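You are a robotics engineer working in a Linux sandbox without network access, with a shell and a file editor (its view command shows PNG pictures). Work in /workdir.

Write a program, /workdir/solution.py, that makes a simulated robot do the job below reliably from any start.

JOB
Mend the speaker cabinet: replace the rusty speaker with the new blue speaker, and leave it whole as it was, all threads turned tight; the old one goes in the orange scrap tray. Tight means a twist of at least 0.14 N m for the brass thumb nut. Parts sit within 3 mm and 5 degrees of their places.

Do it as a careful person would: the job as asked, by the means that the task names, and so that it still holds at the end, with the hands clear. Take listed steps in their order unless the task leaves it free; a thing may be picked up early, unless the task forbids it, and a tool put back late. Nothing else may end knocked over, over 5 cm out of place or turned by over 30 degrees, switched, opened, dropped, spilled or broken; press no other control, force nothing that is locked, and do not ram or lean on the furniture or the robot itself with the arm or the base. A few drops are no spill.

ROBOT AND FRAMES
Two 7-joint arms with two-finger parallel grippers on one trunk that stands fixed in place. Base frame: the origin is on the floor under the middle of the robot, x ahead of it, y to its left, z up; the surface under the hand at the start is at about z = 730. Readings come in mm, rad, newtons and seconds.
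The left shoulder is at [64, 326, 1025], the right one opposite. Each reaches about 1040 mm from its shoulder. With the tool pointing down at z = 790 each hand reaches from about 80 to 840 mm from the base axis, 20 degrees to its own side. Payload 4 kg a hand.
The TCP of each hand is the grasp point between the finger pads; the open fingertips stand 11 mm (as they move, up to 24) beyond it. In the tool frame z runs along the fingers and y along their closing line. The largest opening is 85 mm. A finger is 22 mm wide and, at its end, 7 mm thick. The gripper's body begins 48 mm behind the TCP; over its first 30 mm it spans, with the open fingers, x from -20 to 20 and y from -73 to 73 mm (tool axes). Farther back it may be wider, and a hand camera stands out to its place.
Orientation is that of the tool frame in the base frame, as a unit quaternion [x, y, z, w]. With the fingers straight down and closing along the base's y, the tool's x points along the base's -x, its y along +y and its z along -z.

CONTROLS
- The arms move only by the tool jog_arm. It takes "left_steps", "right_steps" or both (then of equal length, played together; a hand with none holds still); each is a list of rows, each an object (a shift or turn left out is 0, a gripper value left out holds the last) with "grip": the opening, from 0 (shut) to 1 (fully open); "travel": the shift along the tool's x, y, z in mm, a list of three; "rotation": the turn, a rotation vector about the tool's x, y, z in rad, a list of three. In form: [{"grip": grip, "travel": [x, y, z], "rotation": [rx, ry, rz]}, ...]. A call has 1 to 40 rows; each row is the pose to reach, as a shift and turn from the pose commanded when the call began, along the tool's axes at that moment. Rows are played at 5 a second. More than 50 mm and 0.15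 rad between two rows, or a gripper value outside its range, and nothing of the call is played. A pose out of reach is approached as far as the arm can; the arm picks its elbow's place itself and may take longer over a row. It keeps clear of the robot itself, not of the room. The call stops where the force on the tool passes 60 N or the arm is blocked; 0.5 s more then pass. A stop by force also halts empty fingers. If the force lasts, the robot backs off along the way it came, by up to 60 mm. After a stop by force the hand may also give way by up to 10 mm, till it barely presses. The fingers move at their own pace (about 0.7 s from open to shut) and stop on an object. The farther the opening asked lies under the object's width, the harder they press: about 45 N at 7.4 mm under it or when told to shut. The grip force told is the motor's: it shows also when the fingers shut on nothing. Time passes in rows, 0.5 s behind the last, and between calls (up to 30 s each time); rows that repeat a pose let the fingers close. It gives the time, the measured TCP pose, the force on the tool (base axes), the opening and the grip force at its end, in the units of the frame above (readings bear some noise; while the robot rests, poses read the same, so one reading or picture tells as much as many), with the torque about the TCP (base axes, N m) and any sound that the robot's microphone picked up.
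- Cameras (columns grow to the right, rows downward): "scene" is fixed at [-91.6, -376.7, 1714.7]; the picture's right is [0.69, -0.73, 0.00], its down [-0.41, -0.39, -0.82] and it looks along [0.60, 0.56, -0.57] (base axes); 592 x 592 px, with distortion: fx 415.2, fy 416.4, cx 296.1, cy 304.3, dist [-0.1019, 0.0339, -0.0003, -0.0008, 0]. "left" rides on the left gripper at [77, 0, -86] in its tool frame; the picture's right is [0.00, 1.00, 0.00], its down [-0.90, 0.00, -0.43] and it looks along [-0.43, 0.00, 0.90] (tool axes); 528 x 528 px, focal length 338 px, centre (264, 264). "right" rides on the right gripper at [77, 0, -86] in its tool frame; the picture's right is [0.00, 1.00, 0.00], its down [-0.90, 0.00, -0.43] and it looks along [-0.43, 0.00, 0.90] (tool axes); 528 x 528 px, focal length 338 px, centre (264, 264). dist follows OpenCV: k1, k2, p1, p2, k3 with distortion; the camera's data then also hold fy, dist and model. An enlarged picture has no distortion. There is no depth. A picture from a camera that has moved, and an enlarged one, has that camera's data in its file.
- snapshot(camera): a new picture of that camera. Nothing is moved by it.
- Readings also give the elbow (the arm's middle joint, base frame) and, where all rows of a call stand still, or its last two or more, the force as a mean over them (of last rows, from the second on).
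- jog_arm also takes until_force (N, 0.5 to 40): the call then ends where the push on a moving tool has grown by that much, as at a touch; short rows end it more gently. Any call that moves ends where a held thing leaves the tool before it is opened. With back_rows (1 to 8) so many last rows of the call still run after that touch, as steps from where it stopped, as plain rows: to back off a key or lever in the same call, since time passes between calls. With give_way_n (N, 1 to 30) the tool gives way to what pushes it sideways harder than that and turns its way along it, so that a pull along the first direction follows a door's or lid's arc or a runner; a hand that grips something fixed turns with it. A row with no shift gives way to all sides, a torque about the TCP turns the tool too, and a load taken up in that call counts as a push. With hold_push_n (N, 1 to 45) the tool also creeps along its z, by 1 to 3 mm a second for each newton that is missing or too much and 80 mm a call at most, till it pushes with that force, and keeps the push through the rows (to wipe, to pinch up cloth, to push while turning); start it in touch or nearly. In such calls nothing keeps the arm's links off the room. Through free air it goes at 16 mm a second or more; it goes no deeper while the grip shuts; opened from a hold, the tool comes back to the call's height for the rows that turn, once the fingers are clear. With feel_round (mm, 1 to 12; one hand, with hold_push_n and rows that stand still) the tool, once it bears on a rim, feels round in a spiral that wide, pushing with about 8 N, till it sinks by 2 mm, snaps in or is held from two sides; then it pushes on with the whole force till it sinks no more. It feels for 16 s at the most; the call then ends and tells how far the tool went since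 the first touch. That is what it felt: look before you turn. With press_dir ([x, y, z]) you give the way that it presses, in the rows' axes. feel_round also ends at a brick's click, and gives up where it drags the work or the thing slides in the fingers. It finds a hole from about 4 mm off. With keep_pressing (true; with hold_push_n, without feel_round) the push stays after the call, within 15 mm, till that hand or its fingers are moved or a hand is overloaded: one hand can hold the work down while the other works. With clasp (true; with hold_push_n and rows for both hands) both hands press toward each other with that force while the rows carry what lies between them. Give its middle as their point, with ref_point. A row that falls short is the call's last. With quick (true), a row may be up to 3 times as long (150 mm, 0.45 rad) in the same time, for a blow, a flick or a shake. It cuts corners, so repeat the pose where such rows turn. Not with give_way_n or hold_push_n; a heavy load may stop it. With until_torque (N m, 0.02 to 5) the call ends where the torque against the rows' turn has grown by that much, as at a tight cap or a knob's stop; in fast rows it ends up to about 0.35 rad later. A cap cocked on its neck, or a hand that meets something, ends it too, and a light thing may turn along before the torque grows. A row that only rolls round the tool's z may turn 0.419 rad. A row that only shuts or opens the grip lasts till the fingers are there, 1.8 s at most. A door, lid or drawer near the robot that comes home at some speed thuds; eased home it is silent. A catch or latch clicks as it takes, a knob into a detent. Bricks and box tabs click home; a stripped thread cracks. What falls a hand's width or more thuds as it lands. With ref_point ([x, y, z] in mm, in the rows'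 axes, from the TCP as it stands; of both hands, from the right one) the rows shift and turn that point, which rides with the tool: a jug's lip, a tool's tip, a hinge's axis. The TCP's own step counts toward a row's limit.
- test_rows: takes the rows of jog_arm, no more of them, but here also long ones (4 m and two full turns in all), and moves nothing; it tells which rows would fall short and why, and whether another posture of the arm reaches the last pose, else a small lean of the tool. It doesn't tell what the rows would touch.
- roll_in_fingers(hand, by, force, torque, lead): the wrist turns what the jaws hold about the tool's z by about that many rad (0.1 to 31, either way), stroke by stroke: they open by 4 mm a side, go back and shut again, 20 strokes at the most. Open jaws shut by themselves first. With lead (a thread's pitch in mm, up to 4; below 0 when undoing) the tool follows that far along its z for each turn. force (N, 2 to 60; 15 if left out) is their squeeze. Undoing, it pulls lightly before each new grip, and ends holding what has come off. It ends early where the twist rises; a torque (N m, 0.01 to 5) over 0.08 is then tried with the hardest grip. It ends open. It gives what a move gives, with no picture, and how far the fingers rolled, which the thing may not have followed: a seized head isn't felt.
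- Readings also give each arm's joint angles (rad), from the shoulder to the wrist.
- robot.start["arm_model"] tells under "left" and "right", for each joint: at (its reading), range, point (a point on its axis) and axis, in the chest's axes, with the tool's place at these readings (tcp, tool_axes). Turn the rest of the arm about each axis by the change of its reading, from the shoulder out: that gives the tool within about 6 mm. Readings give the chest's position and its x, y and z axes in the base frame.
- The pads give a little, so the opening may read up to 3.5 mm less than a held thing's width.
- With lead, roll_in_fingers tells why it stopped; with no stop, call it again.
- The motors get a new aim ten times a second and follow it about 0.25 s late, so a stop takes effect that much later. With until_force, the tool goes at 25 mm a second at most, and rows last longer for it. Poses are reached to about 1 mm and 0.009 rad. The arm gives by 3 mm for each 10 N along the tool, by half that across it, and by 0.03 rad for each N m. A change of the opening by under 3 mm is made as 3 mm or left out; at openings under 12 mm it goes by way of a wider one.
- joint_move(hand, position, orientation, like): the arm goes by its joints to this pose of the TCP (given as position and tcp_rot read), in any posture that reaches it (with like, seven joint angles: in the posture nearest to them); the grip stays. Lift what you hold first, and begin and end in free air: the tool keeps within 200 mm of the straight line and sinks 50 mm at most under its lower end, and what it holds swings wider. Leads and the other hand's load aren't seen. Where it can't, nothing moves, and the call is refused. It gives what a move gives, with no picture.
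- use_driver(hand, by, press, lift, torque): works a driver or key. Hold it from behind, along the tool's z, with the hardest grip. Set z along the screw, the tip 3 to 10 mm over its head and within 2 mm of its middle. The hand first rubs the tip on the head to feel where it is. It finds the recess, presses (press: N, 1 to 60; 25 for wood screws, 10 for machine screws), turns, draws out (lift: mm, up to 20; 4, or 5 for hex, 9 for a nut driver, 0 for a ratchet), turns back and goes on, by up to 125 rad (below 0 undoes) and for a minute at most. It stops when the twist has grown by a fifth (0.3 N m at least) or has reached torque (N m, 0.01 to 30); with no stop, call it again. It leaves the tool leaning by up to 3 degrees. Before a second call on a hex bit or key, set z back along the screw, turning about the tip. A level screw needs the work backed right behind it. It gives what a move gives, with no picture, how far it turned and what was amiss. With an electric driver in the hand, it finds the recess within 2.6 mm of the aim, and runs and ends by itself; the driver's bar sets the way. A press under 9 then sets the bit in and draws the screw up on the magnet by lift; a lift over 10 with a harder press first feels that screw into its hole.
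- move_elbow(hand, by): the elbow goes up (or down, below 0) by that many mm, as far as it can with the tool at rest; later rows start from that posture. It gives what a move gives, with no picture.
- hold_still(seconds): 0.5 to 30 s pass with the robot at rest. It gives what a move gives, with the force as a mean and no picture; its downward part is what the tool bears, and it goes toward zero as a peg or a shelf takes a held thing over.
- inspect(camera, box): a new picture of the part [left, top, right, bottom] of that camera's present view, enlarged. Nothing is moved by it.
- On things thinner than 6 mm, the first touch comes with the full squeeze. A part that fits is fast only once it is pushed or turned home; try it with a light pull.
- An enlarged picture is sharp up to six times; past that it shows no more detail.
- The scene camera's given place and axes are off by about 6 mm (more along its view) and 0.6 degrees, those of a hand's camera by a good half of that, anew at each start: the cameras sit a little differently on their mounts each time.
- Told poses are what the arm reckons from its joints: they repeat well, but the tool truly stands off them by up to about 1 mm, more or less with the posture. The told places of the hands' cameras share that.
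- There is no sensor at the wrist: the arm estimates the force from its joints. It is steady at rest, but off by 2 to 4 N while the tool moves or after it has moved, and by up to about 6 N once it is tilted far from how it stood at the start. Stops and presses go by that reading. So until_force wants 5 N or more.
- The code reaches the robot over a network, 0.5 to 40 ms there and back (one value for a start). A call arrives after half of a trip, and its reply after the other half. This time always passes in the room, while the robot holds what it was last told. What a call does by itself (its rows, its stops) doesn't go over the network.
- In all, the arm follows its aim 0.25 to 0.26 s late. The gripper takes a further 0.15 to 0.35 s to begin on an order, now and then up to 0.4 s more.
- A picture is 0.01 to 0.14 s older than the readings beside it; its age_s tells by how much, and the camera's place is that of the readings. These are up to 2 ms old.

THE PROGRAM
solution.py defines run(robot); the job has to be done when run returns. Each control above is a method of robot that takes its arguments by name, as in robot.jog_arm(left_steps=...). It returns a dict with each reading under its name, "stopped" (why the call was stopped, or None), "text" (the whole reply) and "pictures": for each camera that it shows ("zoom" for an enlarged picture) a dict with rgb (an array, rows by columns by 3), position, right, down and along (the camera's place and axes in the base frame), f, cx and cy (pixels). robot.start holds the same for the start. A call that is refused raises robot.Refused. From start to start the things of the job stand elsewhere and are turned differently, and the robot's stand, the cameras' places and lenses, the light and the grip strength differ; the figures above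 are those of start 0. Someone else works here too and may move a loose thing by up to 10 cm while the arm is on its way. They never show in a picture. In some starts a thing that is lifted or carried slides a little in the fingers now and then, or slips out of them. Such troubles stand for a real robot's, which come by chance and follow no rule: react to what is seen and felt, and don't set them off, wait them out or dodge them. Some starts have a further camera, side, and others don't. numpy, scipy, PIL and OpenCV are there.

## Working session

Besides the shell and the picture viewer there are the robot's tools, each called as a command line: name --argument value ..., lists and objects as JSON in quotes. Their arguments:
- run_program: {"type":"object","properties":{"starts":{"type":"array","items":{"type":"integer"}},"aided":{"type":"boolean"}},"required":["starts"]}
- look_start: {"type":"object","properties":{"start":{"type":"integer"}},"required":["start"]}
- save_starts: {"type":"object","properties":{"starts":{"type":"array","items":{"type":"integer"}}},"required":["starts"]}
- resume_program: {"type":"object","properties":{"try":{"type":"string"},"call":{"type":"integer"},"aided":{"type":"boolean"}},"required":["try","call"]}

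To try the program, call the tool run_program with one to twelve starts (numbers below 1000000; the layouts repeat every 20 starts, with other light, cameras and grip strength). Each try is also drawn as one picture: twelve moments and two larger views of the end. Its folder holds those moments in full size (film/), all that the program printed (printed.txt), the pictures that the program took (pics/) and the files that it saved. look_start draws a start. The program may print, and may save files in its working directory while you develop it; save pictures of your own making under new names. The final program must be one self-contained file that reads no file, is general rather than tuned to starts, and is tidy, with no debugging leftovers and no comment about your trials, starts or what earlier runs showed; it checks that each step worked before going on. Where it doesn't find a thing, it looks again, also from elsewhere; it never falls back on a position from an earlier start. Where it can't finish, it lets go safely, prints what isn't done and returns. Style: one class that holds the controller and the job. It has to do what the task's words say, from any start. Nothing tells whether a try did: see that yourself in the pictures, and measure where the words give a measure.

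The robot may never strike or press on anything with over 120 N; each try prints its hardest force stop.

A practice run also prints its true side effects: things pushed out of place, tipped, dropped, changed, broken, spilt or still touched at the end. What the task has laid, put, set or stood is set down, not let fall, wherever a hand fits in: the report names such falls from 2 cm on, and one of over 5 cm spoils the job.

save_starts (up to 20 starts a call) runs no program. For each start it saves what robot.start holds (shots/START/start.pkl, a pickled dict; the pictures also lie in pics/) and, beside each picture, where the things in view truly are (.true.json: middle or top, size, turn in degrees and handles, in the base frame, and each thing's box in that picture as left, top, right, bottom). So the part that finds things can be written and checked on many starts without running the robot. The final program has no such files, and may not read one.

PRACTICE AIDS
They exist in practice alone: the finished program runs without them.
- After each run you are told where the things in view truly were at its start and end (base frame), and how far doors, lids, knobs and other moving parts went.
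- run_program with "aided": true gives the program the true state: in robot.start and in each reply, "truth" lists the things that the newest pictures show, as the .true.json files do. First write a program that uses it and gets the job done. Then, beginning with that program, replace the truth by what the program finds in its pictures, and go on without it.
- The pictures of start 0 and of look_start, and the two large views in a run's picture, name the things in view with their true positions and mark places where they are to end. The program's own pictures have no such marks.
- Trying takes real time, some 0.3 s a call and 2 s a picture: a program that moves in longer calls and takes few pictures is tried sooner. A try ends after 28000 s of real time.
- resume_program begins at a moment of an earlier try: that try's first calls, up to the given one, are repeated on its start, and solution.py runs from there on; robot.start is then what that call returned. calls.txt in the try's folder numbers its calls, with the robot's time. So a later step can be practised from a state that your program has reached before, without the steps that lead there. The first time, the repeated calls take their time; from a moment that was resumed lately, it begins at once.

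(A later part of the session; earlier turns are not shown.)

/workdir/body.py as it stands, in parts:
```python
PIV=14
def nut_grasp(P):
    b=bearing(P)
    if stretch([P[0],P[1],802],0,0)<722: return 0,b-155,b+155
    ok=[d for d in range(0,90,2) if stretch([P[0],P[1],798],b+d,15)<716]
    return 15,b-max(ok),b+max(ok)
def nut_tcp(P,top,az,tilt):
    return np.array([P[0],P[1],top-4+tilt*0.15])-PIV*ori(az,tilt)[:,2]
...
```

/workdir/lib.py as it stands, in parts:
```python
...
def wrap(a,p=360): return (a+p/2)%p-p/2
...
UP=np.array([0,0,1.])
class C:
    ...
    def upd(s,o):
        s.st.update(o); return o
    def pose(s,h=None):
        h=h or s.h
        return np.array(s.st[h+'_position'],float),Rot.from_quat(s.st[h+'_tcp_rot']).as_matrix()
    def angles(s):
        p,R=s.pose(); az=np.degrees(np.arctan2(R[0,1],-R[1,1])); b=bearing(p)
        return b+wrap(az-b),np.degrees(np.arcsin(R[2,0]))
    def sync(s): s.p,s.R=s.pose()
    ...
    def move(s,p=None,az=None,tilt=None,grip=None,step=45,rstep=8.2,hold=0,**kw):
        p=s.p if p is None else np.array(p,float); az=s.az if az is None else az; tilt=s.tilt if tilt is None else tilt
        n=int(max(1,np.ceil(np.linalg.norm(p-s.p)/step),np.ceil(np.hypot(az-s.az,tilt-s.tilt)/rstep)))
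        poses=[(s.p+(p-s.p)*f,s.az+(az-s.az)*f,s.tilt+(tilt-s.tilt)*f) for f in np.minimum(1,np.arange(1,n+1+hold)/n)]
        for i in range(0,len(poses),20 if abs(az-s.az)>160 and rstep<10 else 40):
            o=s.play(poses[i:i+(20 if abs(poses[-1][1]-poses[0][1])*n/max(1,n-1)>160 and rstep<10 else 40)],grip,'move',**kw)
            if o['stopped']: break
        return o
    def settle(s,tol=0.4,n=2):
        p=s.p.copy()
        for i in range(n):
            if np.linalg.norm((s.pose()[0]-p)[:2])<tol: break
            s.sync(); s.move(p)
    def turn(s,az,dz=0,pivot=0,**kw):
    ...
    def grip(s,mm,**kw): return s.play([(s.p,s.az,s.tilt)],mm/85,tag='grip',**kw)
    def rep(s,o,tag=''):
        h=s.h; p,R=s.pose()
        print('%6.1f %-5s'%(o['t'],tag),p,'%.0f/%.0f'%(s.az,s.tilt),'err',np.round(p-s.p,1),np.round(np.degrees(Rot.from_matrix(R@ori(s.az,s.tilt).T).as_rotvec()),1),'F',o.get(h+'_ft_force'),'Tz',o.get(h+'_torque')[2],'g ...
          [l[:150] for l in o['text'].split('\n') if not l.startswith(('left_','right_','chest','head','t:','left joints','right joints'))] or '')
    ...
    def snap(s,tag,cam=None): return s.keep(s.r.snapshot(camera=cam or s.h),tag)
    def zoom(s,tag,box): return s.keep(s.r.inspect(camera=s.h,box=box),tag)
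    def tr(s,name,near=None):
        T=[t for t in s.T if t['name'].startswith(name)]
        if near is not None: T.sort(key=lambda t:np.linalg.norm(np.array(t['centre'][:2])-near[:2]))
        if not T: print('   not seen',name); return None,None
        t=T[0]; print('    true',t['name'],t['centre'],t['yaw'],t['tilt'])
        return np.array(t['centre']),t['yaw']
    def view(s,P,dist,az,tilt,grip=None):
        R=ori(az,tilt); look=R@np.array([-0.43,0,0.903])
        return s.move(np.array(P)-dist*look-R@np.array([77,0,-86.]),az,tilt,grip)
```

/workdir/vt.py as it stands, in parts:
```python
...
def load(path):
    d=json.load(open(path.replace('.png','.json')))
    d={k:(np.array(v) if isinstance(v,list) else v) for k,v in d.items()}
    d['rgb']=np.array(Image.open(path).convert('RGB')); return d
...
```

run_program --starts '[0,14,1]' --aided true

```text
start 0: the program ran to its end; ended at 572 s after 265 calls; force stops 0; side effects: none; picture: runs/009_start0/film.png
truly, at the start (base frame, mm): new blue speaker middle [736.0, -125.0, 766.0], turned -8.0 degrees; brass thumb nut middle [632.0, 239.0, 774.0], turned -90.0 degrees; brass thumb nut middle [632.0, 141.0, 774.0], turned -90.0 degrees; brown back panel middle [681.0, 190.0, 818.0], turned -90.0 degrees; rusty speaker middle [681.0, 190.0, 782.0], turned -90.0 degrees; cab scrap top [568.0, -120.0, 746.0], turned -90.0 degrees; orange scrap tray middle [568.0, -120.0, 756.0], turned -90.0 degrees; cream speaker cabinet middle [670.0, 190.0, 779.0], turned -90.0 degrees; speaker cabinet work board middle [646.0, 190.0, 744.0], turned -90.0 degrees; black power plug middle [840.0, -80.0, 736.0], turned 0.0 degrees
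truly, at the end (base frame, mm): new blue speaker middle [681.0, 190.0, 782.0], turned 1.0 degrees; brass thumb nut middle [591.0, 560.0, 754.0], turned 154.0 degrees; brass thumb nut middle [591.0, 500.0, 754.0], turned 156.0 degrees; brass thumb nut middle [590.0, 440.0, 754.0], turned 156.0 degrees; brass thumb nut middle [590.0, 380.0, 754.0], turned 154.0 degrees; brown back panel middle [716.0, 475.0, 757.0], turned -90.0 degrees; rusty speaker middle [569.0, -120.0, 770.0], turned 180.0 degrees; cream speaker cabinet middle [670.0, 190.0, 779.0], turned -90.0 degrees; speaker cabinet work board middle [646.0, 190.0, 744.0], turned -90.0 degrees; speaker cabinet leaflet middle [950.0, 206.0, 863.0], turned -90.0 degrees; orange scrap tray middle [568.0, -120.0, 756.0], turned -90.0 degrees; black power plug middle [840.0, -80.0, 736.0], turned 0.0 degrees; black power plug middle [882.0, -80.0, 736.0], turned 0.0 degrees
2 -0.3 -0.7] [-0.1  0.1 -0.3] F [1.8, -0.2, -3.1] Tz -0.21 g 53.6 44.7 q4,7 1.6 0.644 
    true new blue speaker [681.0, 190.0, 816.0] 0.0 0
 555.2 move  [677.7 191.6 835.2] -27/25 err [ 0.5 -0.3 -0.6] [-0.1  0.2 -0.2] F [-0.6, -0.5, -5.7] Tz -0.11 g 53.6 44.0 q4,7 1.606 0.653 
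 556.0 move  [677.5 192.3 836. ] -27/25 err [0.3 0.4 0.2] [-0.1  0.2 -0.3] F [0.6, -0.2, -5.8] Tz -0.19 g 53.6 44.2 q4,7 1.609 0.653 
 556.7 move  [676.5 191.5 835.8] -27/25 err [-0.7 -0.4  0. ] [ 0.3 -0.1  0.3] F [0.6, -1.3, -4.6] Tz -0.16 g 53.6 43.9 q4,7 1.618 0.639 
    true new blue speaker [681.0, 190.0, 805.0] 0.0 0
 560.1 move  [677.2 191.3 812.9] -27/25 err [-0.  -0.6  0. ] [ 0.1 -0.2  0.3] F [1.0, -0.8, -3.5] Tz -0.27 g 53.6 44.2 q4,7 1.628 0.66 ["stopped in row 15 (left hand): the force on the tool changed by as much as was asked; the commanded pose now lies on the row's line, as far along as t"]
 561.1 still [677.3 191.6 812.9] -27/25 err [ 0.1 -0.3  0. ] [ 0.1 -0.2  0.3] F [1.4, -1.9, -3.1] Tz -0.26 g 53.6 44.2 q4,7 1.628 0.661 
    true new blue speaker [682.0, 191.0, 782.0] 0.0 0
 562.3 move  [677.5 191.5 812.7] -27/25 err [ 0.3 -0.4  4.8] [ 0.  -0.4  0.3] F [-1.2, 0.2, 6.8] Tz -0.45 g 53.6 44.4 q4,7 1.634 0.663 
 563.4 move  [677.9 191.4 812.3] -27/25 err [ 0.7 -0.5  9.4] [-0.2 -0.6  0.1] F [-2.8, -0.9, 10.5] Tz -0.25 g 53.6 44.4 q4,7 1.634 0.672 
 564.5 move  [678.  191.2 812.1] -27/25 err [ 0.8 -0.7 14.2] [-0.1 -0.8  0. ] F [-6.2, 1.2, 15.9] Tz -0.05 g 53.6 44.7 q4,7 1.637 0.674 
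 566.0 move  [676.9 191.6 813.4] -27/25 err [-0.3 -0.3  0.5] [ 0.  -0.   0.2] F [-1.2, -0.9, -3.5] Tz -0.17 g 53.6 43.8 q4,7 1.63 0.658 
 566.7 move  [676.8 191.3 817.7] -27/25 err [-0.4 -0.6  0.8] [ 0.  -0.   0.2] F [0.3, -2.7, -3.4] Tz -0.15 g 53.6 44.1 q4,7 1.627 0.653 
 567.4 move  [677.2 191.4 814. ] -27/25 err [-0.  -0.5  1.1] [ 0.  -0.   0.2] F [-0.1, -0.9, -4.7] Tz -0.23 g 53.6 43.7 q4,7 1.628 0.656 
 569.4 grip  [677.1 191.3 812.8] -27/25 err [-0.1 -0.6 -0.1] [ 0.  -0.   0.2] F [-0.4, -0.2, 0.1] Tz -0.21 g 85.1 0.0 q4,7 1.628 0.656 
 570.4 move  [675.8 191.2 883.4] -27/25 err [-1.4 -0.7  0.5] [ 0.  -0.   0.2] F [0.2, -0.7, 0.1] Tz -0.14 g 84.8 0.1 q4,7 1.58 0.586 
 571.1 move  [651.7 203.2 855.7] -25/25 err [-0.5 -0.2  1.2] [-0.  -0.3  0.3] F [0.5, -1.1, 0.5] Tz -0.27 g 85.1 0.0 q4,7 1.71 0.609 
 572.1 still [651.6 202.8 854.9] -25/25 err [-0.6 -0.6  0.4] [ 0.  -0.1  0.2] F [0.9, -1.4, 0.4] Tz -0.3 g 84.8 0.0 q4,7 1.707 0.607 
    true new blue speaker [681.0, 190.0, 782.0] 1.0 0

start 14: the program ran to its end; ended at 671 s after 324 calls; force stops 0; side effects: none; picture: runs/009_start14/film.png
truly, at the start (base frame, mm): new blue speaker middle [736.0, -200.0, 766.0], turned -90.0 degrees; brass thumb nut middle [632.0, 89.0, 774.0], turned -90.0 degrees; brass thumb nut middle [632.0, -9.0, 774.0], turned -90.0 degrees; brown back panel middle [681.0, 40.0, 818.0], turned -90.0 degrees; rusty speaker middle [681.0, 40.0, 782.0], turned -90.0 degrees; cab scrap top [568.0, -270.0, 746.0], turned -90.0 degrees; orange scrap tray middle [568.0, -270.0, 756.0], turned -90.0 degrees; cream speaker cabinet middle [670.0, 40.0, 779.0], turned -90.0 degrees; speaker cabinet work board middle [646.0, 40.0, 744.0], turned -90.0 degrees
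truly, at the end (base frame, mm): new blue speaker middle [680.0, 40.0, 782.0], turned -91.0 degrees; brown back panel middle [715.0, 324.0, 757.0], turned -90.0 degrees; rusty speaker middle [567.0, -273.0, 770.0], turned -180.0 degrees; cab scrap top [568.0, -270.0, 746.0], turned -90.0 degrees; cream speaker cabinet middle [669.0, 40.0, 779.0], turned -90.0 degrees; speaker cabinet work board middle [646.0, 40.0, 744.0], turned -90.0 degrees; speaker cabinet leaflet middle [960.0, 33.0, 863.0], turned -90.0 degrees; orange scrap tray middle [568.0, -270.0, 756.0], turned -90.0 degrees; black power plug middle [840.0, -230.0, 736.0], turned 0.0 degrees; purple jack plug middle [882.0, 322.0, 736.0], turned 180.0 degrees; black power plug middle [882.0, -230.0, 736.0], turned 0.0 degrees; purple patch lead middle [861.0, 430.0, 733.0]
 43.4 847.9] -40/35 err [ 0.3 -0.3  0.2] [ 0.2 -0.1 -0. ] F [1.4, 0.4, -3.4] Tz -0.04 g 53.7 49.3 q4,7 1.6 0.426 
    true new blue speaker [682.0, 38.0, 817.0] -90.0 1
 653.3 move  [674.1  45.  834.7] -40/35 err [ 0.5 -0.7 -1. ] [ 0.2 -0.1 -0. ] F [0.8, 0.7, -4.0] Tz -0.03 g 53.7 49.6 q4,7 1.618 0.431 
 654.8 move  [673.   45.6 837.2] -40/35 err [-0.6 -0.1  1.5] [-0.4  0.1  0. ] F [0.8, 1.0, -4.8] Tz -0.15 g 53.7 49.4 q4,7 1.621 0.435 
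 655.5 move  [674.3  46.5 835.8] -40/35 err [0.7 0.8 0.1] [-0.4  0.1  0. ] F [0.3, 0.7, -4.6] Tz -0.06 g 53.7 49.3 q4,7 1.62 0.436 
    true new blue speaker [680.0, 40.0, 805.0] -90.0 0
 659.0 move  [673.6  46.  812.9] -40/35 err [-0.   0.3  0. ] [-0.3 -0.1  0.1] F [-0.1, 0.5, -1.3] Tz -0.03 g 53.7 48.9 q4,7 1.63 0.443 ["stopped in row 15 (left hand): the force on the tool changed by as much as was asked; the commanded pose now lies on the row's line, as far along as t"]
 660.1 still [673.7  46.  812.9] -40/35 err [0.1 0.3 0. ] [-0.3 -0.1  0.1] F [0.9, 0.6, -3.2] Tz -0.03 g 53.7 49.2 q4,7 1.628 0.442 
    true new blue speaker [680.0, 40.0, 782.0] -90.0 0
 661.4 move  [675.1  45.8 812.8] -40/35 err [1.5 0.1 4.9] [-0.5 -0.3  0. ] F [0.5, 1.6, 3.7] Tz 0.17 g 53.7 49.1 q4,7 1.628 0.443 
 662.6 move  [675.1  45.4 812.5] -40/35 err [ 1.5 -0.3  9.6] [-0.4 -0.7  0.4] F [-2.5, 3.9, 12.2] Tz -0.29 g 53.7 49.6 q4,7 1.634 0.438 
 663.7 move  [674.8  45.3 812. ] -40/35 err [ 1.2 -0.4 14.1] [-0.6 -0.7  0.4] F [-5.2, 3.0, 17.2] Tz -0.35 g 53.7 49.3 q4,7 1.637 0.438 
 664.4 move  [674.3  45.8 812. ] -40/35 err [ 0.7  0.1 -0.9] [-0.1 -0.3  0.3] F [2.9, -0.5, -2.2] Tz -0.02 g 53.7 48.6 q4,7 1.632 0.435 
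 665.2 move  [674.   46.2 813.9] -40/35 err [ 0.4  0.5 -3. ] [-0.1 -0.1  0.5] F [4.4, -1.0, -5.0] Tz 0.05 g 53.7 48.7 q4,7 1.632 0.429 
 665.9 move  [674.4  45.7 813. ] -40/35 err [0.8 0.  0.1] [ 0.  -0.   0.3] F [2.6, 1.0, -1.7] Tz -0.02 g 53.7 48.4 q4,7 1.625 0.433 
 668.0 grip  [674.   46.3 811.8] -40/35 err [ 0.4  0.6 -1.1] [0.  0.1 0.3] F [0.5, 2.4, 0.2] Tz -0.18 g 84.7 0.1 q4,7 1.627 0.433 
 668.9 move  [673.8  46.1 881.7] -40/35 err [ 0.2  0.4 -1.2] [0.  0.1 0.3] F [2.1, 0.3, -0.7] Tz -0.17 g 84.7 0.1 q4,7 1.587 0.407 
 670.0 move  [652.9  54.8 853.8] -25/25 err [ 0.7  1.4 -0.7] [-0.1  0.1  0.3] F [2.0, 3.1, 0.1] Tz -0.14 g 84.7 0.1 q4,7 1.536 0.061 
 671.1 still [652.6  54.1 853.6] -25/25 err [ 0.4  0.7 -0.9] [0.1 0.1 0.2] F [2.0, 2.8, 0.0] Tz -0.15 g 84.7 0.0 q4,7 1.536 0.061 
    true new blue speaker [680.0, 40.0, 782.0] -91.0 0

start 1: the program ran to its end; ended at 558 s after 264 calls; force stops 0; side effects: none; picture: runs/009_start1/film.png
truly, at the start (base frame, mm): new blue speaker middle [813.0, -154.0, 766.0], turned -92.0 degrees; brass thumb nut middle [632.0, 189.0, 774.0], turned -90.0 degrees; brass thumb nut middle [632.0, 91.0, 774.0], turned -90.0 degrees; brown back panel middle [681.0, 140.0, 818.0], turned -90.0 degrees; rusty speaker middle [681.0, 140.0, 782.0], turned -90.0 degrees; cab scrap top [568.0, -170.0, 746.0], turned -90.0 degrees; orange scrap tray middle [568.0, -170.0, 756.0], turned -90.0 degrees; cream speaker cabinet middle [670.0, 140.0, 779.0], turned -90.0 degrees; speaker cabinet work board middle [646.0, 140.0, 744.0], turned -90.0 degrees
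truly, at the end (base frame, mm): new blue speaker middle [682.0, 139.0, 782.0], turned -90.0 degrees; brass thumb nut middle [591.0, 511.0, 754.0], turned 155.0 degrees; brass thumb nut middle [590.0, 451.0, 754.0], turned 155.0 degrees; brass thumb nut middle [590.0, 390.0, 754.0], turned 156.0 degrees; brass thumb nut middle [591.0, 331.0, 754.0], turned 155.0 degrees; brown back panel middle [715.0, 425.0, 757.0], turned -90.0 degrees; rusty speaker middle [567.0, -170.0, 770.0], turned -180.0 degrees; cab scrap top [568.0, -170.0, 746.0], turned -90.0 degrees; cream speaker cabinet middle [670.0, 140.0, 779.0], turned -90.0 degrees; speaker cabinet work board middle [646.0, 140.0, 744.0], turned -90.0 degrees; speaker cabinet leaflet middle [929.0, 136.0, 863.0], turned -91.0 degrees; orange scrap tray middle [568.0, -170.0, 756.0], turned -90.0 degrees; purple jack plug middle [840.0, 422.0, 736.0], turned -180.0 degrees; black power plug middle [840.0, -130.0, 736.0], turned 0.0 degrees; purple jack plug middle [882.0, 422.0, 736.0], turned 180.0 degrees; black power plug middle [882.0, -130.0, 736.0], turned 0.0 degrees
[-0.2  0.2  0.3] [ 0.4 -0.2 -0.2] F [0.7, 0.8, -3.6] Tz -0.02 g 53.2 43.4 q4,7 1.859 0.641 
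 542.2 move  [674.9 144.  847.2] -33/45 err [-0.2  0.1  0.3] [ 0.4 -0.2 -0.2] F [1.0, -0.8, -3.2] Tz -0.02 g 53.2 42.9 q4,7 1.878 0.735 
    true new blue speaker [681.0, 140.0, 817.0] -90.0 2
 542.9 move  [674.8 144.7 835.3] -33/45 err [-0.3  0.8  0.4] [ 0.3 -0.1 -0.2] F [-0.8, 0.1, -3.7] Tz 0.16 g 53.2 43.1 q4,7 1.881 0.737 
 543.6 move  [675.  143.5 835.2] -33/45 err [-0.1 -0.4  0.3] [-0.1 -0.  -0.1] F [0.3, -0.3, -3.5] Tz 0.18 g 53.2 43.0 q4,7 1.88 0.735 
    true new blue speaker [682.0, 139.0, 805.0] -90.0 2
 547.0 move  [675.6 143.4 813.2] -33/45 err [ 0.5 -0.5  0. ] [ 0.2 -0.6 -0.2] F [0.4, -0.4, -3.6] Tz 0.09 g 53.2 43.4 q4,7 1.888 0.74 ["stopped in row 14 (left hand): the force on the tool changed by as much as was asked; the commanded pose now lies on the row's line, as far along as t"]
 548.0 still [675.3 143.6 813.7] -33/45 err [ 0.2 -0.3  0.5] [ 0.2 -0.1  0. ] F [-1.4, 2.1, -2.6] Tz -0.09 g 53.2 43.3 q4,7 1.883 0.735 
    true new blue speaker [682.0, 139.0, 784.0] -90.0 2
 549.1 move  [675.4 143.5 812.7] -33/45 err [ 0.3 -0.4  4.5] [ 0.4 -0.6  0.2] F [-4.2, 1.2, 2.7] Tz 0.33 g 53.2 42.9 q4,7 1.89 0.737 
 550.2 move  [674.8 143.3 811.9] -33/45 err [-0.3 -0.6  8.7] [ 0.3 -0.6 -0. ] F [-6.7, 2.7, 10.6] Tz -0.07 g 52.8 42.8 q4,7 1.892 0.737 
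 551.4 move  [674.9 143.4 811.7] -33/45 err [-0.2 -0.5 13.5] [ 0.1 -0.7 -0.1] F [-9.7, 3.7, 18.5] Tz 0.13 g 52.8 43.1 q4,7 1.89 0.737 
 552.1 move  [674.9 143.6 812.5] -33/45 err [-0.2 -0.3 -0.7] [ 0.   0.1 -0.1] F [1.0, 1.4, -3.7] Tz -0.08 g 52.8 42.9 q4,7 1.883 0.73 
 552.8 move  [674.9 143.7 816.3] -33/45 err [-0.2 -0.2 -0.9] [-0.1  0.3  0.1] F [0.9, 1.9, -5.5] Tz -0.18 g 52.8 42.8 q4,7 1.88 0.726 
 553.5 move  [675.1 143.9 812.8] -33/45 err [ 0.   0.  -0.4] [-0.1  0.3  0.1] F [-0.2, -0.1, -3.8] Tz 0.12 g 52.8 43.1 q4,7 1.881 0.726 
 554.8 grip  [674.9 142.9 812.9] -33/45 err [-0.2 -1.  -0.3] [-0.1  0.3  0.1] F [0.3, -0.8, -0.7] Tz 0.01 g 85.2 0.0 q4,7 1.88 0.726 
 555.7 move  [675.  143.1 883.1] -33/45 err [-0.1 -0.8 -0.1] [-0.1  0.4  0.2] F [0.0, 0.0, -1.1] Tz 0.04 g 85.2 0.2 q4,7 1.855 0.686 
 556.8 move  [652.1 153.  855. ] -25/25 err [-0.1 -0.4  0.5] [-0.4  0.3  0.2] F [0.6, 0.6, -0.4] Tz 0.09 g 85.2 0.0 q4,7 1.662 0.422 
 557.8 still [652.2 152.4 854.3] -25/25 err [ 0.  -1.  -0.2] [-0.1  0.3  0.2] F [-0.2, -0.2, -0.5] Tz 0.14 g 85.2 0.0 q4,7 1.66 0.419 
    true new blue speaker [682.0, 139.0, 782.0] -90.0 0
```

```bash
cd /workdir; ls -la --time-style=full-iso runs/009*/ | grep -E "runs|printed|v001"
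```

```text
runs/009_start0/:
-rw-r--r--  1 agent agent   33504 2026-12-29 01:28:56.697166221 +0000 printed.txt
-rw-r--r--  1 agent agent  838386 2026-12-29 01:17:07.597150297 +0000 v001_survey.pkl
runs/009_start1/:
-rw-r--r--  1 agent agent   33307 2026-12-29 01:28:42.526976946 +0000 printed.txt
-rw-r--r--  1 agent agent  838393 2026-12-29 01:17:08.211512890 +0000 v001_survey.pkl
runs/009_start14/:
-rw-r--r--  1 agent agent   41134 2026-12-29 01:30:11.216072809 +0000 printed.txt
-rw-r--r--  1 agent agent  838262 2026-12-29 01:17:09.090596158 +0000 v001_survey.pkl
```

```bash
cd /workdir; grep -h -E "heard|reach|turns|plan|^nut|block" runs/009_*/printed.txt | sed -E 's/err.*q4,7//' | cut -c1-200; cat > pk.py <<'E'
import sys,pickle
from PIL import Image, ImageDraw
out=sys.argv[1]; cols=int(sys.argv[2]); sz=int(sys.argv[3]); fs=sys.argv[4:]
rows=(len(fs)+cols-1)//cols
W=Image.new('RGB',(cols*sz,rows*sz))
for i,f in enumerate(fs):
    im=Image.fromarray(pickle.load(open(f,'rb'))['pic']['rgb']); k=sz/max(im.size)
    im=im.resize((int(im.size[0]*k),int(im.size[1]*k)),Image.LANCZOS)
    ImageDraw.Draw(im).text((3,3),'/'.join(f.split('/')[-2:]),fill=(255,0,0))
    W.paste(im,((i%cols)*sz,(i//cols)*sz))
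W.save(out,quality=90)
E
ls runs/009_start1/*.pkl | xargs -n1 basename | tr '\n' ' '; python3 pk.py /tmp/a.jpg 5 390 $(ls runs/009_start1/*.pkl | grep -v -E "v00[4-7]|v01[0]|nut")
```

```text
  54.8 move  [682.  189.8 849.6] 90/0  0.986 -1.655 ['heard: pop']
nut [632. 239. 774.] 0 -164.03948280335513 145.96051719664487
turns 6.027777777777778
nut [730. 239. 774.] 0 -162.73463473269163 147.26536526730837
turns 6.027777777777778
nut [632. 141. 774.] 0 -173.2845665448504 136.7154334551496
turns 6.027777777777778
nut [730. 141. 774.] 0 -170.7532047804543 139.2467952195457
turns 6.027777777777778
plan 700.7240897814203 -90 -180.0 0
plan 695.8452162095089 -35 -27.0 25
  53.2 move  [681.  139.9 848.8] 90/0  0.909 -1.749 ['heard: pop']
nut [632. 189. 774.] 0 -168.84753841285956 141.15246158714044
turns 6.027777777777778
nut [730. 189. 774.] 0 -166.88434814197453 143.11565185802547
turns 6.027777777777778
nut [632.  91. 774.] 0 -177.67674124603582 132.32325875396418
turns 6.027777777777778
nut [730.  91. 774.] 0 -174.6321518966233 135.3678481033767
turns 6.027777777777778
plan 651.626514183588 45 -45.0 15
plan 674.922304344038 -35 -33.0 45
  55.0 move  [681.5  40.3 855.1] 90/0  0.634 -1.97 ['heard: pop']
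nut [632.  89. 774.] 0 -177.84708707377484 132.15291292622516
turns 6.027777777777778
nut [730.  89. 774.] 0 -174.78373396375926 135.21626603624074
turns 6.027777777777778
nut [632.  -9. 774.] 0 -185.65341358574125 124.34658641425875
turns 6.027777777777778
nut [730.  -9. 774.] 15 -84.83804865618836 31.161951343811644
turns 6.444444444444445
plan 667.8148161334675 40 -50.0 25
plan 686.6524750237428 -40 -40.0 35
v001_survey.pkl v002_calib.pkl v003_calib.pkl v004_calib.pkl v005_calib.pkl v006_calib.pkl v007_calib.pkl v008_panel_hover.pkl v009_panel_grip.pkl v010_panel_held.pkl v011_panel_held.pkl v012_inside.pkl v013_nut_hover.pkl v014_nut_held.pkl v015_nut_held.pkl v016_nut_hover.pkl v017_nut_held.pkl v018_nut_held.pkl v019_nut_hover.pkl v020_nut_held.pkl v021_nut_held.pkl v022_nut_hover.pkl v023_nut_held.pkl v024_nut_held.pkl v025_old.pkl v026_tray.pkl v027_old_hover.pkl v028_old_grip.pkl v029_old_held.pkl v030_old_held.pkl v031_old_done.pkl v032_studs.pkl v033_studs.pkl v034_new.pkl v035_new_hover.pkl v036_new_grip.pkl v037_new_held.pkl v038_new_held.pkl v039_new_held.pkl v040_new_down.pkl v041_new_in.pkl v042_new_in.pkl 
```

View /tmp/a.jpg

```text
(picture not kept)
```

```bash
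cd /workdir; cat >> body.py <<'E'
    K,_=c.tr('cream'); B=K+[11,0,0]
    c.view([590,C0[1]+280,755],250,0,25); c.snap('parked')
    for i,(d,K) in enumerate(zip(([-49,49,0],[49,49,0],[-49,-49,0],[49,-49,0]),parks)):
        P=B+d; tilt,lo,hi=nut_grasp(P); print('nut',P,tilt,lo,hi)
        c.move(nut_tcp(K,860,0,tilt),0,tilt,grip=0.42); c.move(nut_tcp(K,802,0,tilt)); c.zoom('park_hover',[164,180,364,380]); K=c.tr('brass',K)[0]
        c.move(nut_tcp(K,766,0,tilt),step=10,until_force=8); c.grip(0); c.zoom('nut_grip',[164,180,364,380])
        c.move(nut_tcp(K,852,0,tilt)); c.move(nut_tcp(P,852,hi,tilt),hi); c.move(nut_tcp(P,828,hi,tilt)); c.settle()
        c.zoom('stud_hover',[194,200,334,380]); N=c.tr('brass',P)[0]
        if c.st['left_grip_width']<10: print('lost'); continue
        c.move(nut_tcp(P,803,hi,tilt),step=10); c.settle()
        c.move(nut_tcp(P,782,hi,tilt),step=2,until_force=5); c.zoom('nut_on',[194,200,334,380]); N=c.tr('brass',P)[0]
        c.move(nut_tcp(P,788.5,hi,tilt)); c.grip(13)
        turned=0; dz=-2.1
        while turned<360*8:
            a=c.az; o=c.turn(lo,-(hi-lo)/360*0.8,PIV,until_torque=0.25); turned+=a-c.az
            if o['stopped'] and turned>360*4.5: break
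            c.grip(29); c.move(nut_tcp(P,max(786,790.6-turned/360*0.8),c.az,tilt)); c.turn(hi,0,PIV); c.grip(13)
        print('turns',turned/360)
        c.grip(29); c.snap('seated'); c.tr('brass',P); c.turn(min(hi,(lo+hi)/2+45),0,PIV); c.move(nut_tcp(P,786,c.az,tilt)); c.grip(0)
        if i%2:
            for k in range(10): c.move(nut_tcp(P,786,c.az-6,tilt),c.az-6,hold=2)
        else:
            c.move(nut_tcp(P,786,c.az-80,tilt),c.az-80,rstep=2.5,until_torque=0.3)
        c.grip(29); c.snap('seated'); c.tr('brass',P)
        if tilt==0:
            o=c.upd(robot.roll_in_fingers(hand='left',by=1.0,force=20,torque=0.3,lead=0.8)); c.sync(); c.az=c.angles()[0]; c.rep(o,'rif'); c.snap('seated'); c.tr('brass',P)
        c.move(nut_tcp(P,860,c.az,tilt))
    c.view([C0[0],C0[1],780],230,-25,25,grip=1); c.snap('inside_new'); K,_=c.tr('cream'); B=K+[11,0,0]
    c.view([PK[0],PK[1],756],260,0,25); c.snap('panel_park'); A,ya=c.tr('brown'); az=90+wrap(ya+90,180)
    c.move([A[0],A[1],820],az,0,grip=0.45); c.snap('panel_park'); A,ya=c.tr('brown')
    c.move([A[0],A[1],782],step=10); c.grip(0); c.move([A[0],A[1],862]); c.move([B[0],B[1],862],90,step=30); c.settle(); c.snap('panel_held'); c.tr('brown')
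    c.move([B[0],B[1],835],step=2,until_force=5); c.snap('panel_down'); c.tr('brown')
    for i in range(8):
        o=c.move(c.p-4*UP,step=2)
        if 'heard' in o: break
    c.move(c.pose()[0]); c.grip(40); c.move(c.p+60*UP); c.view([C0[0],C0[1],817],260,-25,25,grip=1); c.snap('end'); c.tr('brown')
E
cat lib.py body.py > solution.py
```

```text
(no output)
```

run_program --starts '[2,3,5,6,7,8,9,10,11,17,19,34]' --aided true

```text
start 2: the program ran to its end; ended at 963 s after 461 calls; force stops 0; side effects: none; picture: runs/010_start2/film.png
truly, at the start (base frame, mm): new blue speaker middle [800.0, -152.0, 766.0], turned 5.0 degrees; brass thumb nut middle [632.0, 189.0, 774.0], turned -90.0 degrees; brass thumb nut middle [632.0, 91.0, 774.0], turned -90.0 degrees; brown back panel middle [681.0, 140.0, 818.0], turned -90.0 degrees; rusty speaker middle [681.0, 140.0, 782.0], turned -90.0 degrees; cab scrap top [568.0, -170.0, 746.0], turned -90.0 degrees; orange scrap tray middle [568.0, -170.0, 756.0], turned -90.0 degrees; cream speaker cabinet middle [670.0, 140.0, 779.0], turned -90.0 degrees; speaker cabinet work board middle [646.0, 140.0, 744.0], turned -90.0 degrees
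truly, at the end (base frame, mm): new blue speaker middle [681.0, 139.0, 782.0], turned 0.0 degrees; brass thumb nut middle [632.0, 188.0, 774.0], turned -93.0 degrees; brass thumb nut middle [603.0, 232.0, 767.0], turned -145.0 degrees; brass thumb nut middle [634.0, 331.0, 754.0], turned 25.0 degrees; brown back panel middle [681.0, 139.0, 818.0], turned -90.0 degrees; rusty speaker middle [568.0, -170.0, 770.0], turned -180.0 degrees; cab scrap top [568.0, -171.0, 746.0], turned -90.0 degrees; cream speaker cabinet middle [670.0, 139.0, 779.0], turned -90.0 degrees; speaker cabinet work board middle [646.0, 140.0, 744.0], turned -90.0 degrees; speaker cabinet leaflet middle [973.0, 154.0, 863.0], turned -86.0 degrees; orange scrap tray middle [568.0, -171.0, 756.0], turned -90.0 degrees; purple jack plug middle [840.0, 422.0, 736.0], turned -180.0 degrees; black power plug middle [840.0, -129.0, 736.0], turned 0.0 degrees; purple jack plug middle [882.0, 422.0, 736.0], turned 180.0 degrees; black power plug middle [882.0, -129.0, 736.0], turned 0.0 degrees
1.025 ['stops so far: 1']
 943.4 grip  [714.6 423.9 782.1] 90/0 err [-0.4 -0.1  0.1] [ 0.   0.2 -0.2] F [-0.1, -1.3, 0.3] Tz 0.0 g 18.1 44.4 q4,7 0.913 -1.023 ['stops so far: 1']
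 944.4 move  [714.7 423.5 861.6] 90/0 err [-0.3 -0.5 -0.4] [ 0.   0.2 -0.2] F [-0.1, -1.1, -3.4] Tz 0.11 g 18.1 44.9 q4,7 0.822 -1.068 ['stops so far: 1']
 946.9 move  [680.2 138.9 860.9] 90/0 err [-0.8 -0.1 -1.1] [ 0.   0.2 -0.2] F [0.2, -1.4, -3.3] Tz 0.02 g 18.1 45.0 q4,7 0.908 -1.471 ['stops so far: 1']
 947.7 move  [681.7 139.2 862.9] 90/0 err [0.7 0.2 0.9] [-0.1  0.1  0.3] F [1.3, -1.4, -2.6] Tz 0.06 g 18.1 45.0 q4,7 0.901 -1.482 ['stops so far: 1']
 948.4 move  [680.6 138.9 862.4] 90/0 err [-0.4 -0.1  0.4] [-0.2 -0.4 -0.2] F [0.6, -1.0, -2.4] Tz -0.04 g 18.1 44.4 q4,7 0.925 -1.464 ['stops so far: 1']
    true brown back panel [681.0, 139.0, 837.0] -90.0 1
 951.4 move  [681.4 138.9 844.7] 90/0 err [ 0.4 -0.1  0. ] [-0.2  0.  -0.2] F [1.6, -0.9, -0.4] Tz 0.21 g 18.1 44.9 q4,7 0.93 -1.463 ['stops so far: 1', "stopped in row 12 (left hand): the force on the tool changed by as much as was asked; the commanded pose now lies on the row's line, as far along as t"]
    true brown back panel [681.0, 139.0, 819.0] -90.0 0
 952.5 move  [681.7 138.9 844.5] 90/0 err [ 0.7 -0.1  3.8] [-0.2  0.  -0.2] F [0.7, -0.5, 4.9] Tz 0.22 g 18.1 44.9 q4,7 0.929 -1.463 ['stops so far: 1']
 953.4 move  [681.9 138.8 844.4] 90/0 err [ 0.9 -0.2  7.7] [-0.2  0.  -0.2] F [1.1, -0.7, 10.1] Tz 0.22 g 18.1 44.8 q4,7 0.927 -1.464 ['stops so far: 1']
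 954.4 move  [682.1 138.6 844.3] 90/0 err [ 1.1 -0.4 11.6] [-0.1 -0.1 -0.2] F [-1.1, -0.2, 15.6] Tz 0.24 g 18.1 44.8 q4,7 0.927 -1.464 ['stops so far: 1']
 955.3 move  [681.5 138.5 843.2] 90/0 err [ 0.5 -0.5 14.5] [-0.1 -0.2 -0.2] F [-4.9, 0.7, 21.3] Tz 0.19 g 18.1 44.4 q4,7 0.934 -1.463 ['heard: snap', 'stops so far: 1']
 956.0 move  [681.5 138.5 843.2] 90/0 err [0. 0. 0.] [-0.1 -0.2 -0.2] F [0.2, -0.6, 1.8] Tz 0.4 g 18.1 44.7 q4,7 0.935 -1.463 ['stops so far: 1']
 957.2 grip  [681.5 138.5 843.2] 90/0 err [0. 0. 0.] [-0.1 -0.2 -0.2] F [1.4, -0.4, 1.4] Tz 0.19 g 40.3 0.1 q4,7 0.937 -1.463 ['stops so far: 1']
 958.3 move  [681.5 138.6 902.9] 90/0 err [ 0.   0.1 -0.3] [-0.1 -0.2 -0.2] F [-1.0, -0.1, -1.1] Tz -0.13 g 40.3 0.0 q4,7 0.845 -1.508 ['stops so far: 1']
 962.6 move  [652.4 152.5 964.6] -25/25 err [-0.2 -0.7 -1.9] [ 0.2 -0.4 -0.2] F [1.5, -1.3, 0.3] Tz 0.15 g 84.8 0.1 q4,7 1.546 0.639 ['stops so far: 1']
    true brown back panel [681.0, 139.0, 818.0] -90.0 0

start 3: the program ran to its end; ended at 1217 s after 553 calls; force stops 0; side effects: none; picture: runs/010_start3/film.png
truly, at the start (base frame, mm): new blue speaker middle [744.0, -159.0, 766.0], turned 48.0 degrees; brass thumb nut middle [632.0, 189.0, 774.0], turned -90.0 degrees; brass thumb nut middle [632.0, 91.0, 774.0], turned -90.0 degrees; brown back panel middle [681.0, 140.0, 818.0], turned -90.0 degrees; rusty speaker middle [681.0, 140.0, 782.0], turned -90.0 degrees; cab scrap top [568.0, -170.0, 746.0], turned -90.0 degrees; orange scrap tray middle [568.0, -170.0, 756.0], turned -90.0 degrees; cream speaker cabinet middle [670.0, 140.0, 779.0], turned -90.0 degrees; speaker cabinet work board middle [646.0, 140.0, 744.0], turned -90.0 degrees
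truly, at the end (base frame, mm): new blue speaker middle [681.0, 139.0, 782.0], turned 0.0 degrees; brass thumb nut middle [632.0, 189.0, 774.0], turned -92.0 degrees; brass thumb nut middle [632.0, 91.0, 774.0], turned -97.0 degrees; brass thumb nut middle [730.0, 91.0, 774.0], turned -100.0 degrees; brown back panel middle [681.0, 140.0, 818.0], turned -90.0 degrees; rusty speaker middle [568.0, -170.0, 770.0], turned -180.0 degrees; cab scrap top [568.0, -170.0, 746.0], turned -90.0 degrees; cream speaker cabinet middle [670.0, 140.0, 779.0], turned -90.0 degrees; speaker cabinet work board middle [646.0, 140.0, 744.0], turned -90.0 degrees; speaker cabinet leaflet middle [990.0, 145.0, 863.0], turned -89.0 degrees; orange scrap tray middle [568.0, -170.0, 756.0], turned -90.0 degrees; purple jack plug middle [840.0, 422.0, 736.0], turned 180.0 degrees; black power plug middle [840.0, -130.0, 736.0], turned 0.0 degrees; purple jack plug middle [882.0, 422.0, 736.0], turned 180.0 degrees; black power plug middle [882.0, -130.0, 736.0], turned 0.0 degrees
 -0.2  0.2] F [1.2, -0.7, -0.2] Tz 0.06 g 85.1 0.1 q4,7 1.585 0.764 
    true brown back panel [715.0, 424.0, 757.0] -90.0 0
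1196.3 move  [714.4 424.1 820.1] 90/0 err [-0.6  0.1  0.1] [-0.  -0.2 -0.1] F [1.6, -0.3, 0.9] Tz 0.03 g 38.3 0.0 q4,7 0.89 -1.04 
    true brown back panel [715.0, 424.0, 757.0] -90.0 0
1197.7 move  [714.4 423.9 781.9] 90/0 err [-0.6 -0.1 -0.1] [ 0.   0.  -0.1] F [-0.7, 0.4, 1.8] Tz 0.14 g 38.3 0.0 q4,7 0.92 -1.025 
1199.0 grip  [714.4 423.9 782.1] 90/0 err [-0.6 -0.1  0.1] [ 0.   0.  -0.1] F [-0.8, 0.6, 2.3] Tz 0.11 g 18.2 46.2 q4,7 0.92 -1.025 
1200.0 move  [713.5 424.3 861.7] 90/0 err [-1.5  0.3 -0.3] [-0.1  0.1 -0.2] F [1.2, -0.7, -2.5] Tz -0.03 g 18.2 45.6 q4,7 0.834 -1.066 
1202.7 move  [680.4 139.5 862.2] 90/0 err [-0.6 -0.5  0.2] [-0.2  0.  -0.2] F [0.3, 0.2, 0.8] Tz 0.09 g 18.2 45.6 q4,7 0.915 -1.471 
1203.4 move  [681.5 140.5 861.5] 90/0 err [ 0.5  0.5 -0.5] [0.  0.  0.4] F [1.1, -0.2, -0.8] Tz 0.11 g 18.2 45.3 q4,7 0.911 -1.48 
1204.1 move  [681.3 140.4 862.1] 90/0 err [0.3 0.4 0.1] [ 0.   0.  -0.2] F [0.5, -0.8, -0.3] Tz 0.07 g 18.2 45.3 q4,7 0.909 -1.473 
    true brown back panel [681.0, 140.0, 837.0] -90.0 0
1207.0 move  [680.8 140.  844.3] 90/0 err [-0.2  0.   0. ] [-0.  -0.2 -0.2] F [1.0, 0.3, 1.0] Tz 0.03 g 18.2 46.4 q4,7 0.937 -1.463 ["stopped in row 12 (left hand): the force on the tool changed by as much as was asked; the commanded pose now lies on the row's line, as far along as t"]
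    true brown back panel [681.0, 140.0, 819.0] -90.0 0
1208.0 move  [681.1 140.  844.2] 90/0 err [0.1 0.  3.9] [-0.  -0.2 -0.2] F [0.3, 0.5, 4.9] Tz 0.03 g 18.2 46.0 q4,7 0.935 -1.463 
1208.9 move  [681.5 140.  844.2] 90/0 err [0.5 0.  7.9] [-0.  -0.2 -0.2] F [-1.7, 1.1, 10.6] Tz 0.04 g 18.2 45.6 q4,7 0.932 -1.464 
1209.9 move  [681.1 140.2 843.1] 90/0 err [ 0.1  0.2 10.8] [-0.1 -0.2 -0.1] F [-3.1, 0.5, 16.2] Tz -0.08 g 18.2 45.7 q4,7 0.939 -1.463 ['heard: snap']
1210.6 move  [681.1 140.2 843.1] 90/0 err [0. 0. 0.] [-0.1 -0.1 -0.1] F [-0.1, -0.8, 1.7] Tz 0.11 g 18.2 45.0 q4,7 0.941 -1.463 
1211.7 grip  [681.1 140.2 843.1] 90/0 err [0. 0. 0.] [-0.1 -0.1 -0.1] F [1.2, -0.9, 0.9] Tz 0.06 g 39.9 0.0 q4,7 0.941 -1.463 
1212.7 move  [681.2 140.8 902.7] 90/0 err [ 0.1  0.6 -0.4] [-0.  -0.2 -0.1] F [0.7, -0.6, 0.8] Tz 0.04 g 40.3 0.0 q4,7 0.848 -1.51 
1216.9 move  [653.  153.  965.8] -25/25 err [ 0.4 -0.2 -0.7] [ 0.1 -0.2 -0. ] F [-0.1, -1.6, 1.0] Tz 0.21 g 84.8 0.0 q4,7 1.541 0.628 
    true brown back panel [681.0, 140.0, 818.0] -90.0 0

start 5: the program ran to its end; ended at 1173 s after 556 calls; force stops 0; side effects: none; picture: runs/010_start5/film.png
truly, at the start (base frame, mm): new blue speaker middle [737.0, 25.0, 766.0], turned 99.0 degrees; brass thumb nut middle [632.0, 289.0, 774.0], turned -90.0 degrees; brass thumb nut middle [632.0, 191.0, 774.0], turned -90.0 degrees; brown back panel middle [681.0, 240.0, 818.0], turned -90.0 degrees; rusty speaker middle [681.0, 240.0, 782.0], turned -90.0 degrees; cab scrap top [568.0, -70.0, 746.0], turned -90.0 degrees; orange scrap tray middle [568.0, -70.0, 756.0], turned -90.0 degrees; cream speaker cabinet middle [670.0, 240.0, 779.0], turned -90.0 degrees; speaker cabinet work board middle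 [646.0, 240.0, 744.0], turned -90.0 degrees
truly, at the end (base frame, mm): new blue speaker middle [683.0, 240.0, 782.0], turned 90.0 degrees; brass thumb nut middle [731.0, 192.0, 774.0], turned -91.0 degrees; brown back panel middle [682.0, 241.0, 818.0], turned -90.0 degrees; rusty speaker middle [571.0, -70.0, 770.0], turned -180.0 degrees; cab scrap top [568.0, -70.0, 746.0], turned -90.0 degrees; cream speaker cabinet middle [671.0, 241.0, 779.0], turned -90.0 degrees; speaker cabinet work board middle [647.0, 240.0, 744.0], turned -90.0 degrees; speaker cabinet leaflet middle [982.0, 245.0, 863.0], turned -101.0 degrees; orange scrap tray middle [568.0, -70.0, 756.0], turned -90.0 degrees; black power plug middle [840.0, -30.0, 736.0], turned 0.0 degrees
  0.  -0.1] [-0.3  0.2 -0.3] F [2.2, -0.9, -1.6] Tz 0.19 g 85.0 0.0 q4,7 1.456 0.997 
    true brown back panel [716.0, 525.0, 757.0] -90.0 0
1153.2 move  [717.  525.2 820.2] 90/0 err [1.  0.2 0.2] [-0.1  0.4 -0.3] F [2.3, -2.5, -0.3] Tz 0.05 g 38.5 0.0 q4,7 0.693 -0.969 
    true brown back panel [716.0, 525.0, 757.0] -90.0 0
1154.5 move  [717.2 525.1 782. ] 90/0 err [1.2 0.1 0. ] [ 0.   0.3 -0.5] F [2.1, -1.4, -0.9] Tz 0.09 g 38.5 0.1 q4,7 0.735 -0.939 
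1155.8 grip  [717.2 525.1 782.4] 90/0 err [1.2 0.1 0.4] [0.  0.3 0.1] F [2.7, -0.5, -0.1] Tz -0.04 g 17.8 42.5 q4,7 0.735 -0.949 
1156.8 move  [717.  524.7 862. ] 90/0 err [ 1.  -0.3  0. ] [0.  0.2 0. ] F [1.7, -1.4, -3.3] Tz 0.1 g 17.8 43.0 q4,7 0.637 -0.998 
1159.3 move  [682.6 241.4 862. ] 90/0 err [0.6 0.4 0. ] [0.2 0.1 0. ] F [1.6, -1.0, -2.1] Tz -0.02 g 17.8 42.9 q4,7 1.03 -1.253 
1160.0 move  [681.4 240.9 862.2] 90/0 err [-0.6 -0.1  0.2] [-0.4 -0.1  0. ] F [0.6, -2.2, -1.7] Tz 0.06 g 17.8 42.4 q4,7 1.045 -1.243 
1160.7 move  [682.4 241.8 861.8] 90/0 err [ 0.4  0.8 -0.2] [0.  0.2 0. ] F [1.9, -0.9, -1.8] Tz 0.23 g 17.8 43.1 q4,7 1.03 -1.251 
    true brown back panel [682.0, 241.0, 834.0] -90.0 0
1163.5 move  [682.7 241.3 846.9] 90/0 err [0.7 0.3 0. ] [-0.1  0.2  0. ] F [0.5, -0.6, 0.0] Tz 0.26 g 17.8 43.0 q4,7 1.047 -1.244 ["stopped in row 11 (left hand): the force on the tool changed by as much as was asked; the commanded pose now lies on the row's line, as far along as t"]
    true brown back panel [683.0, 241.0, 819.0] -90.0 0
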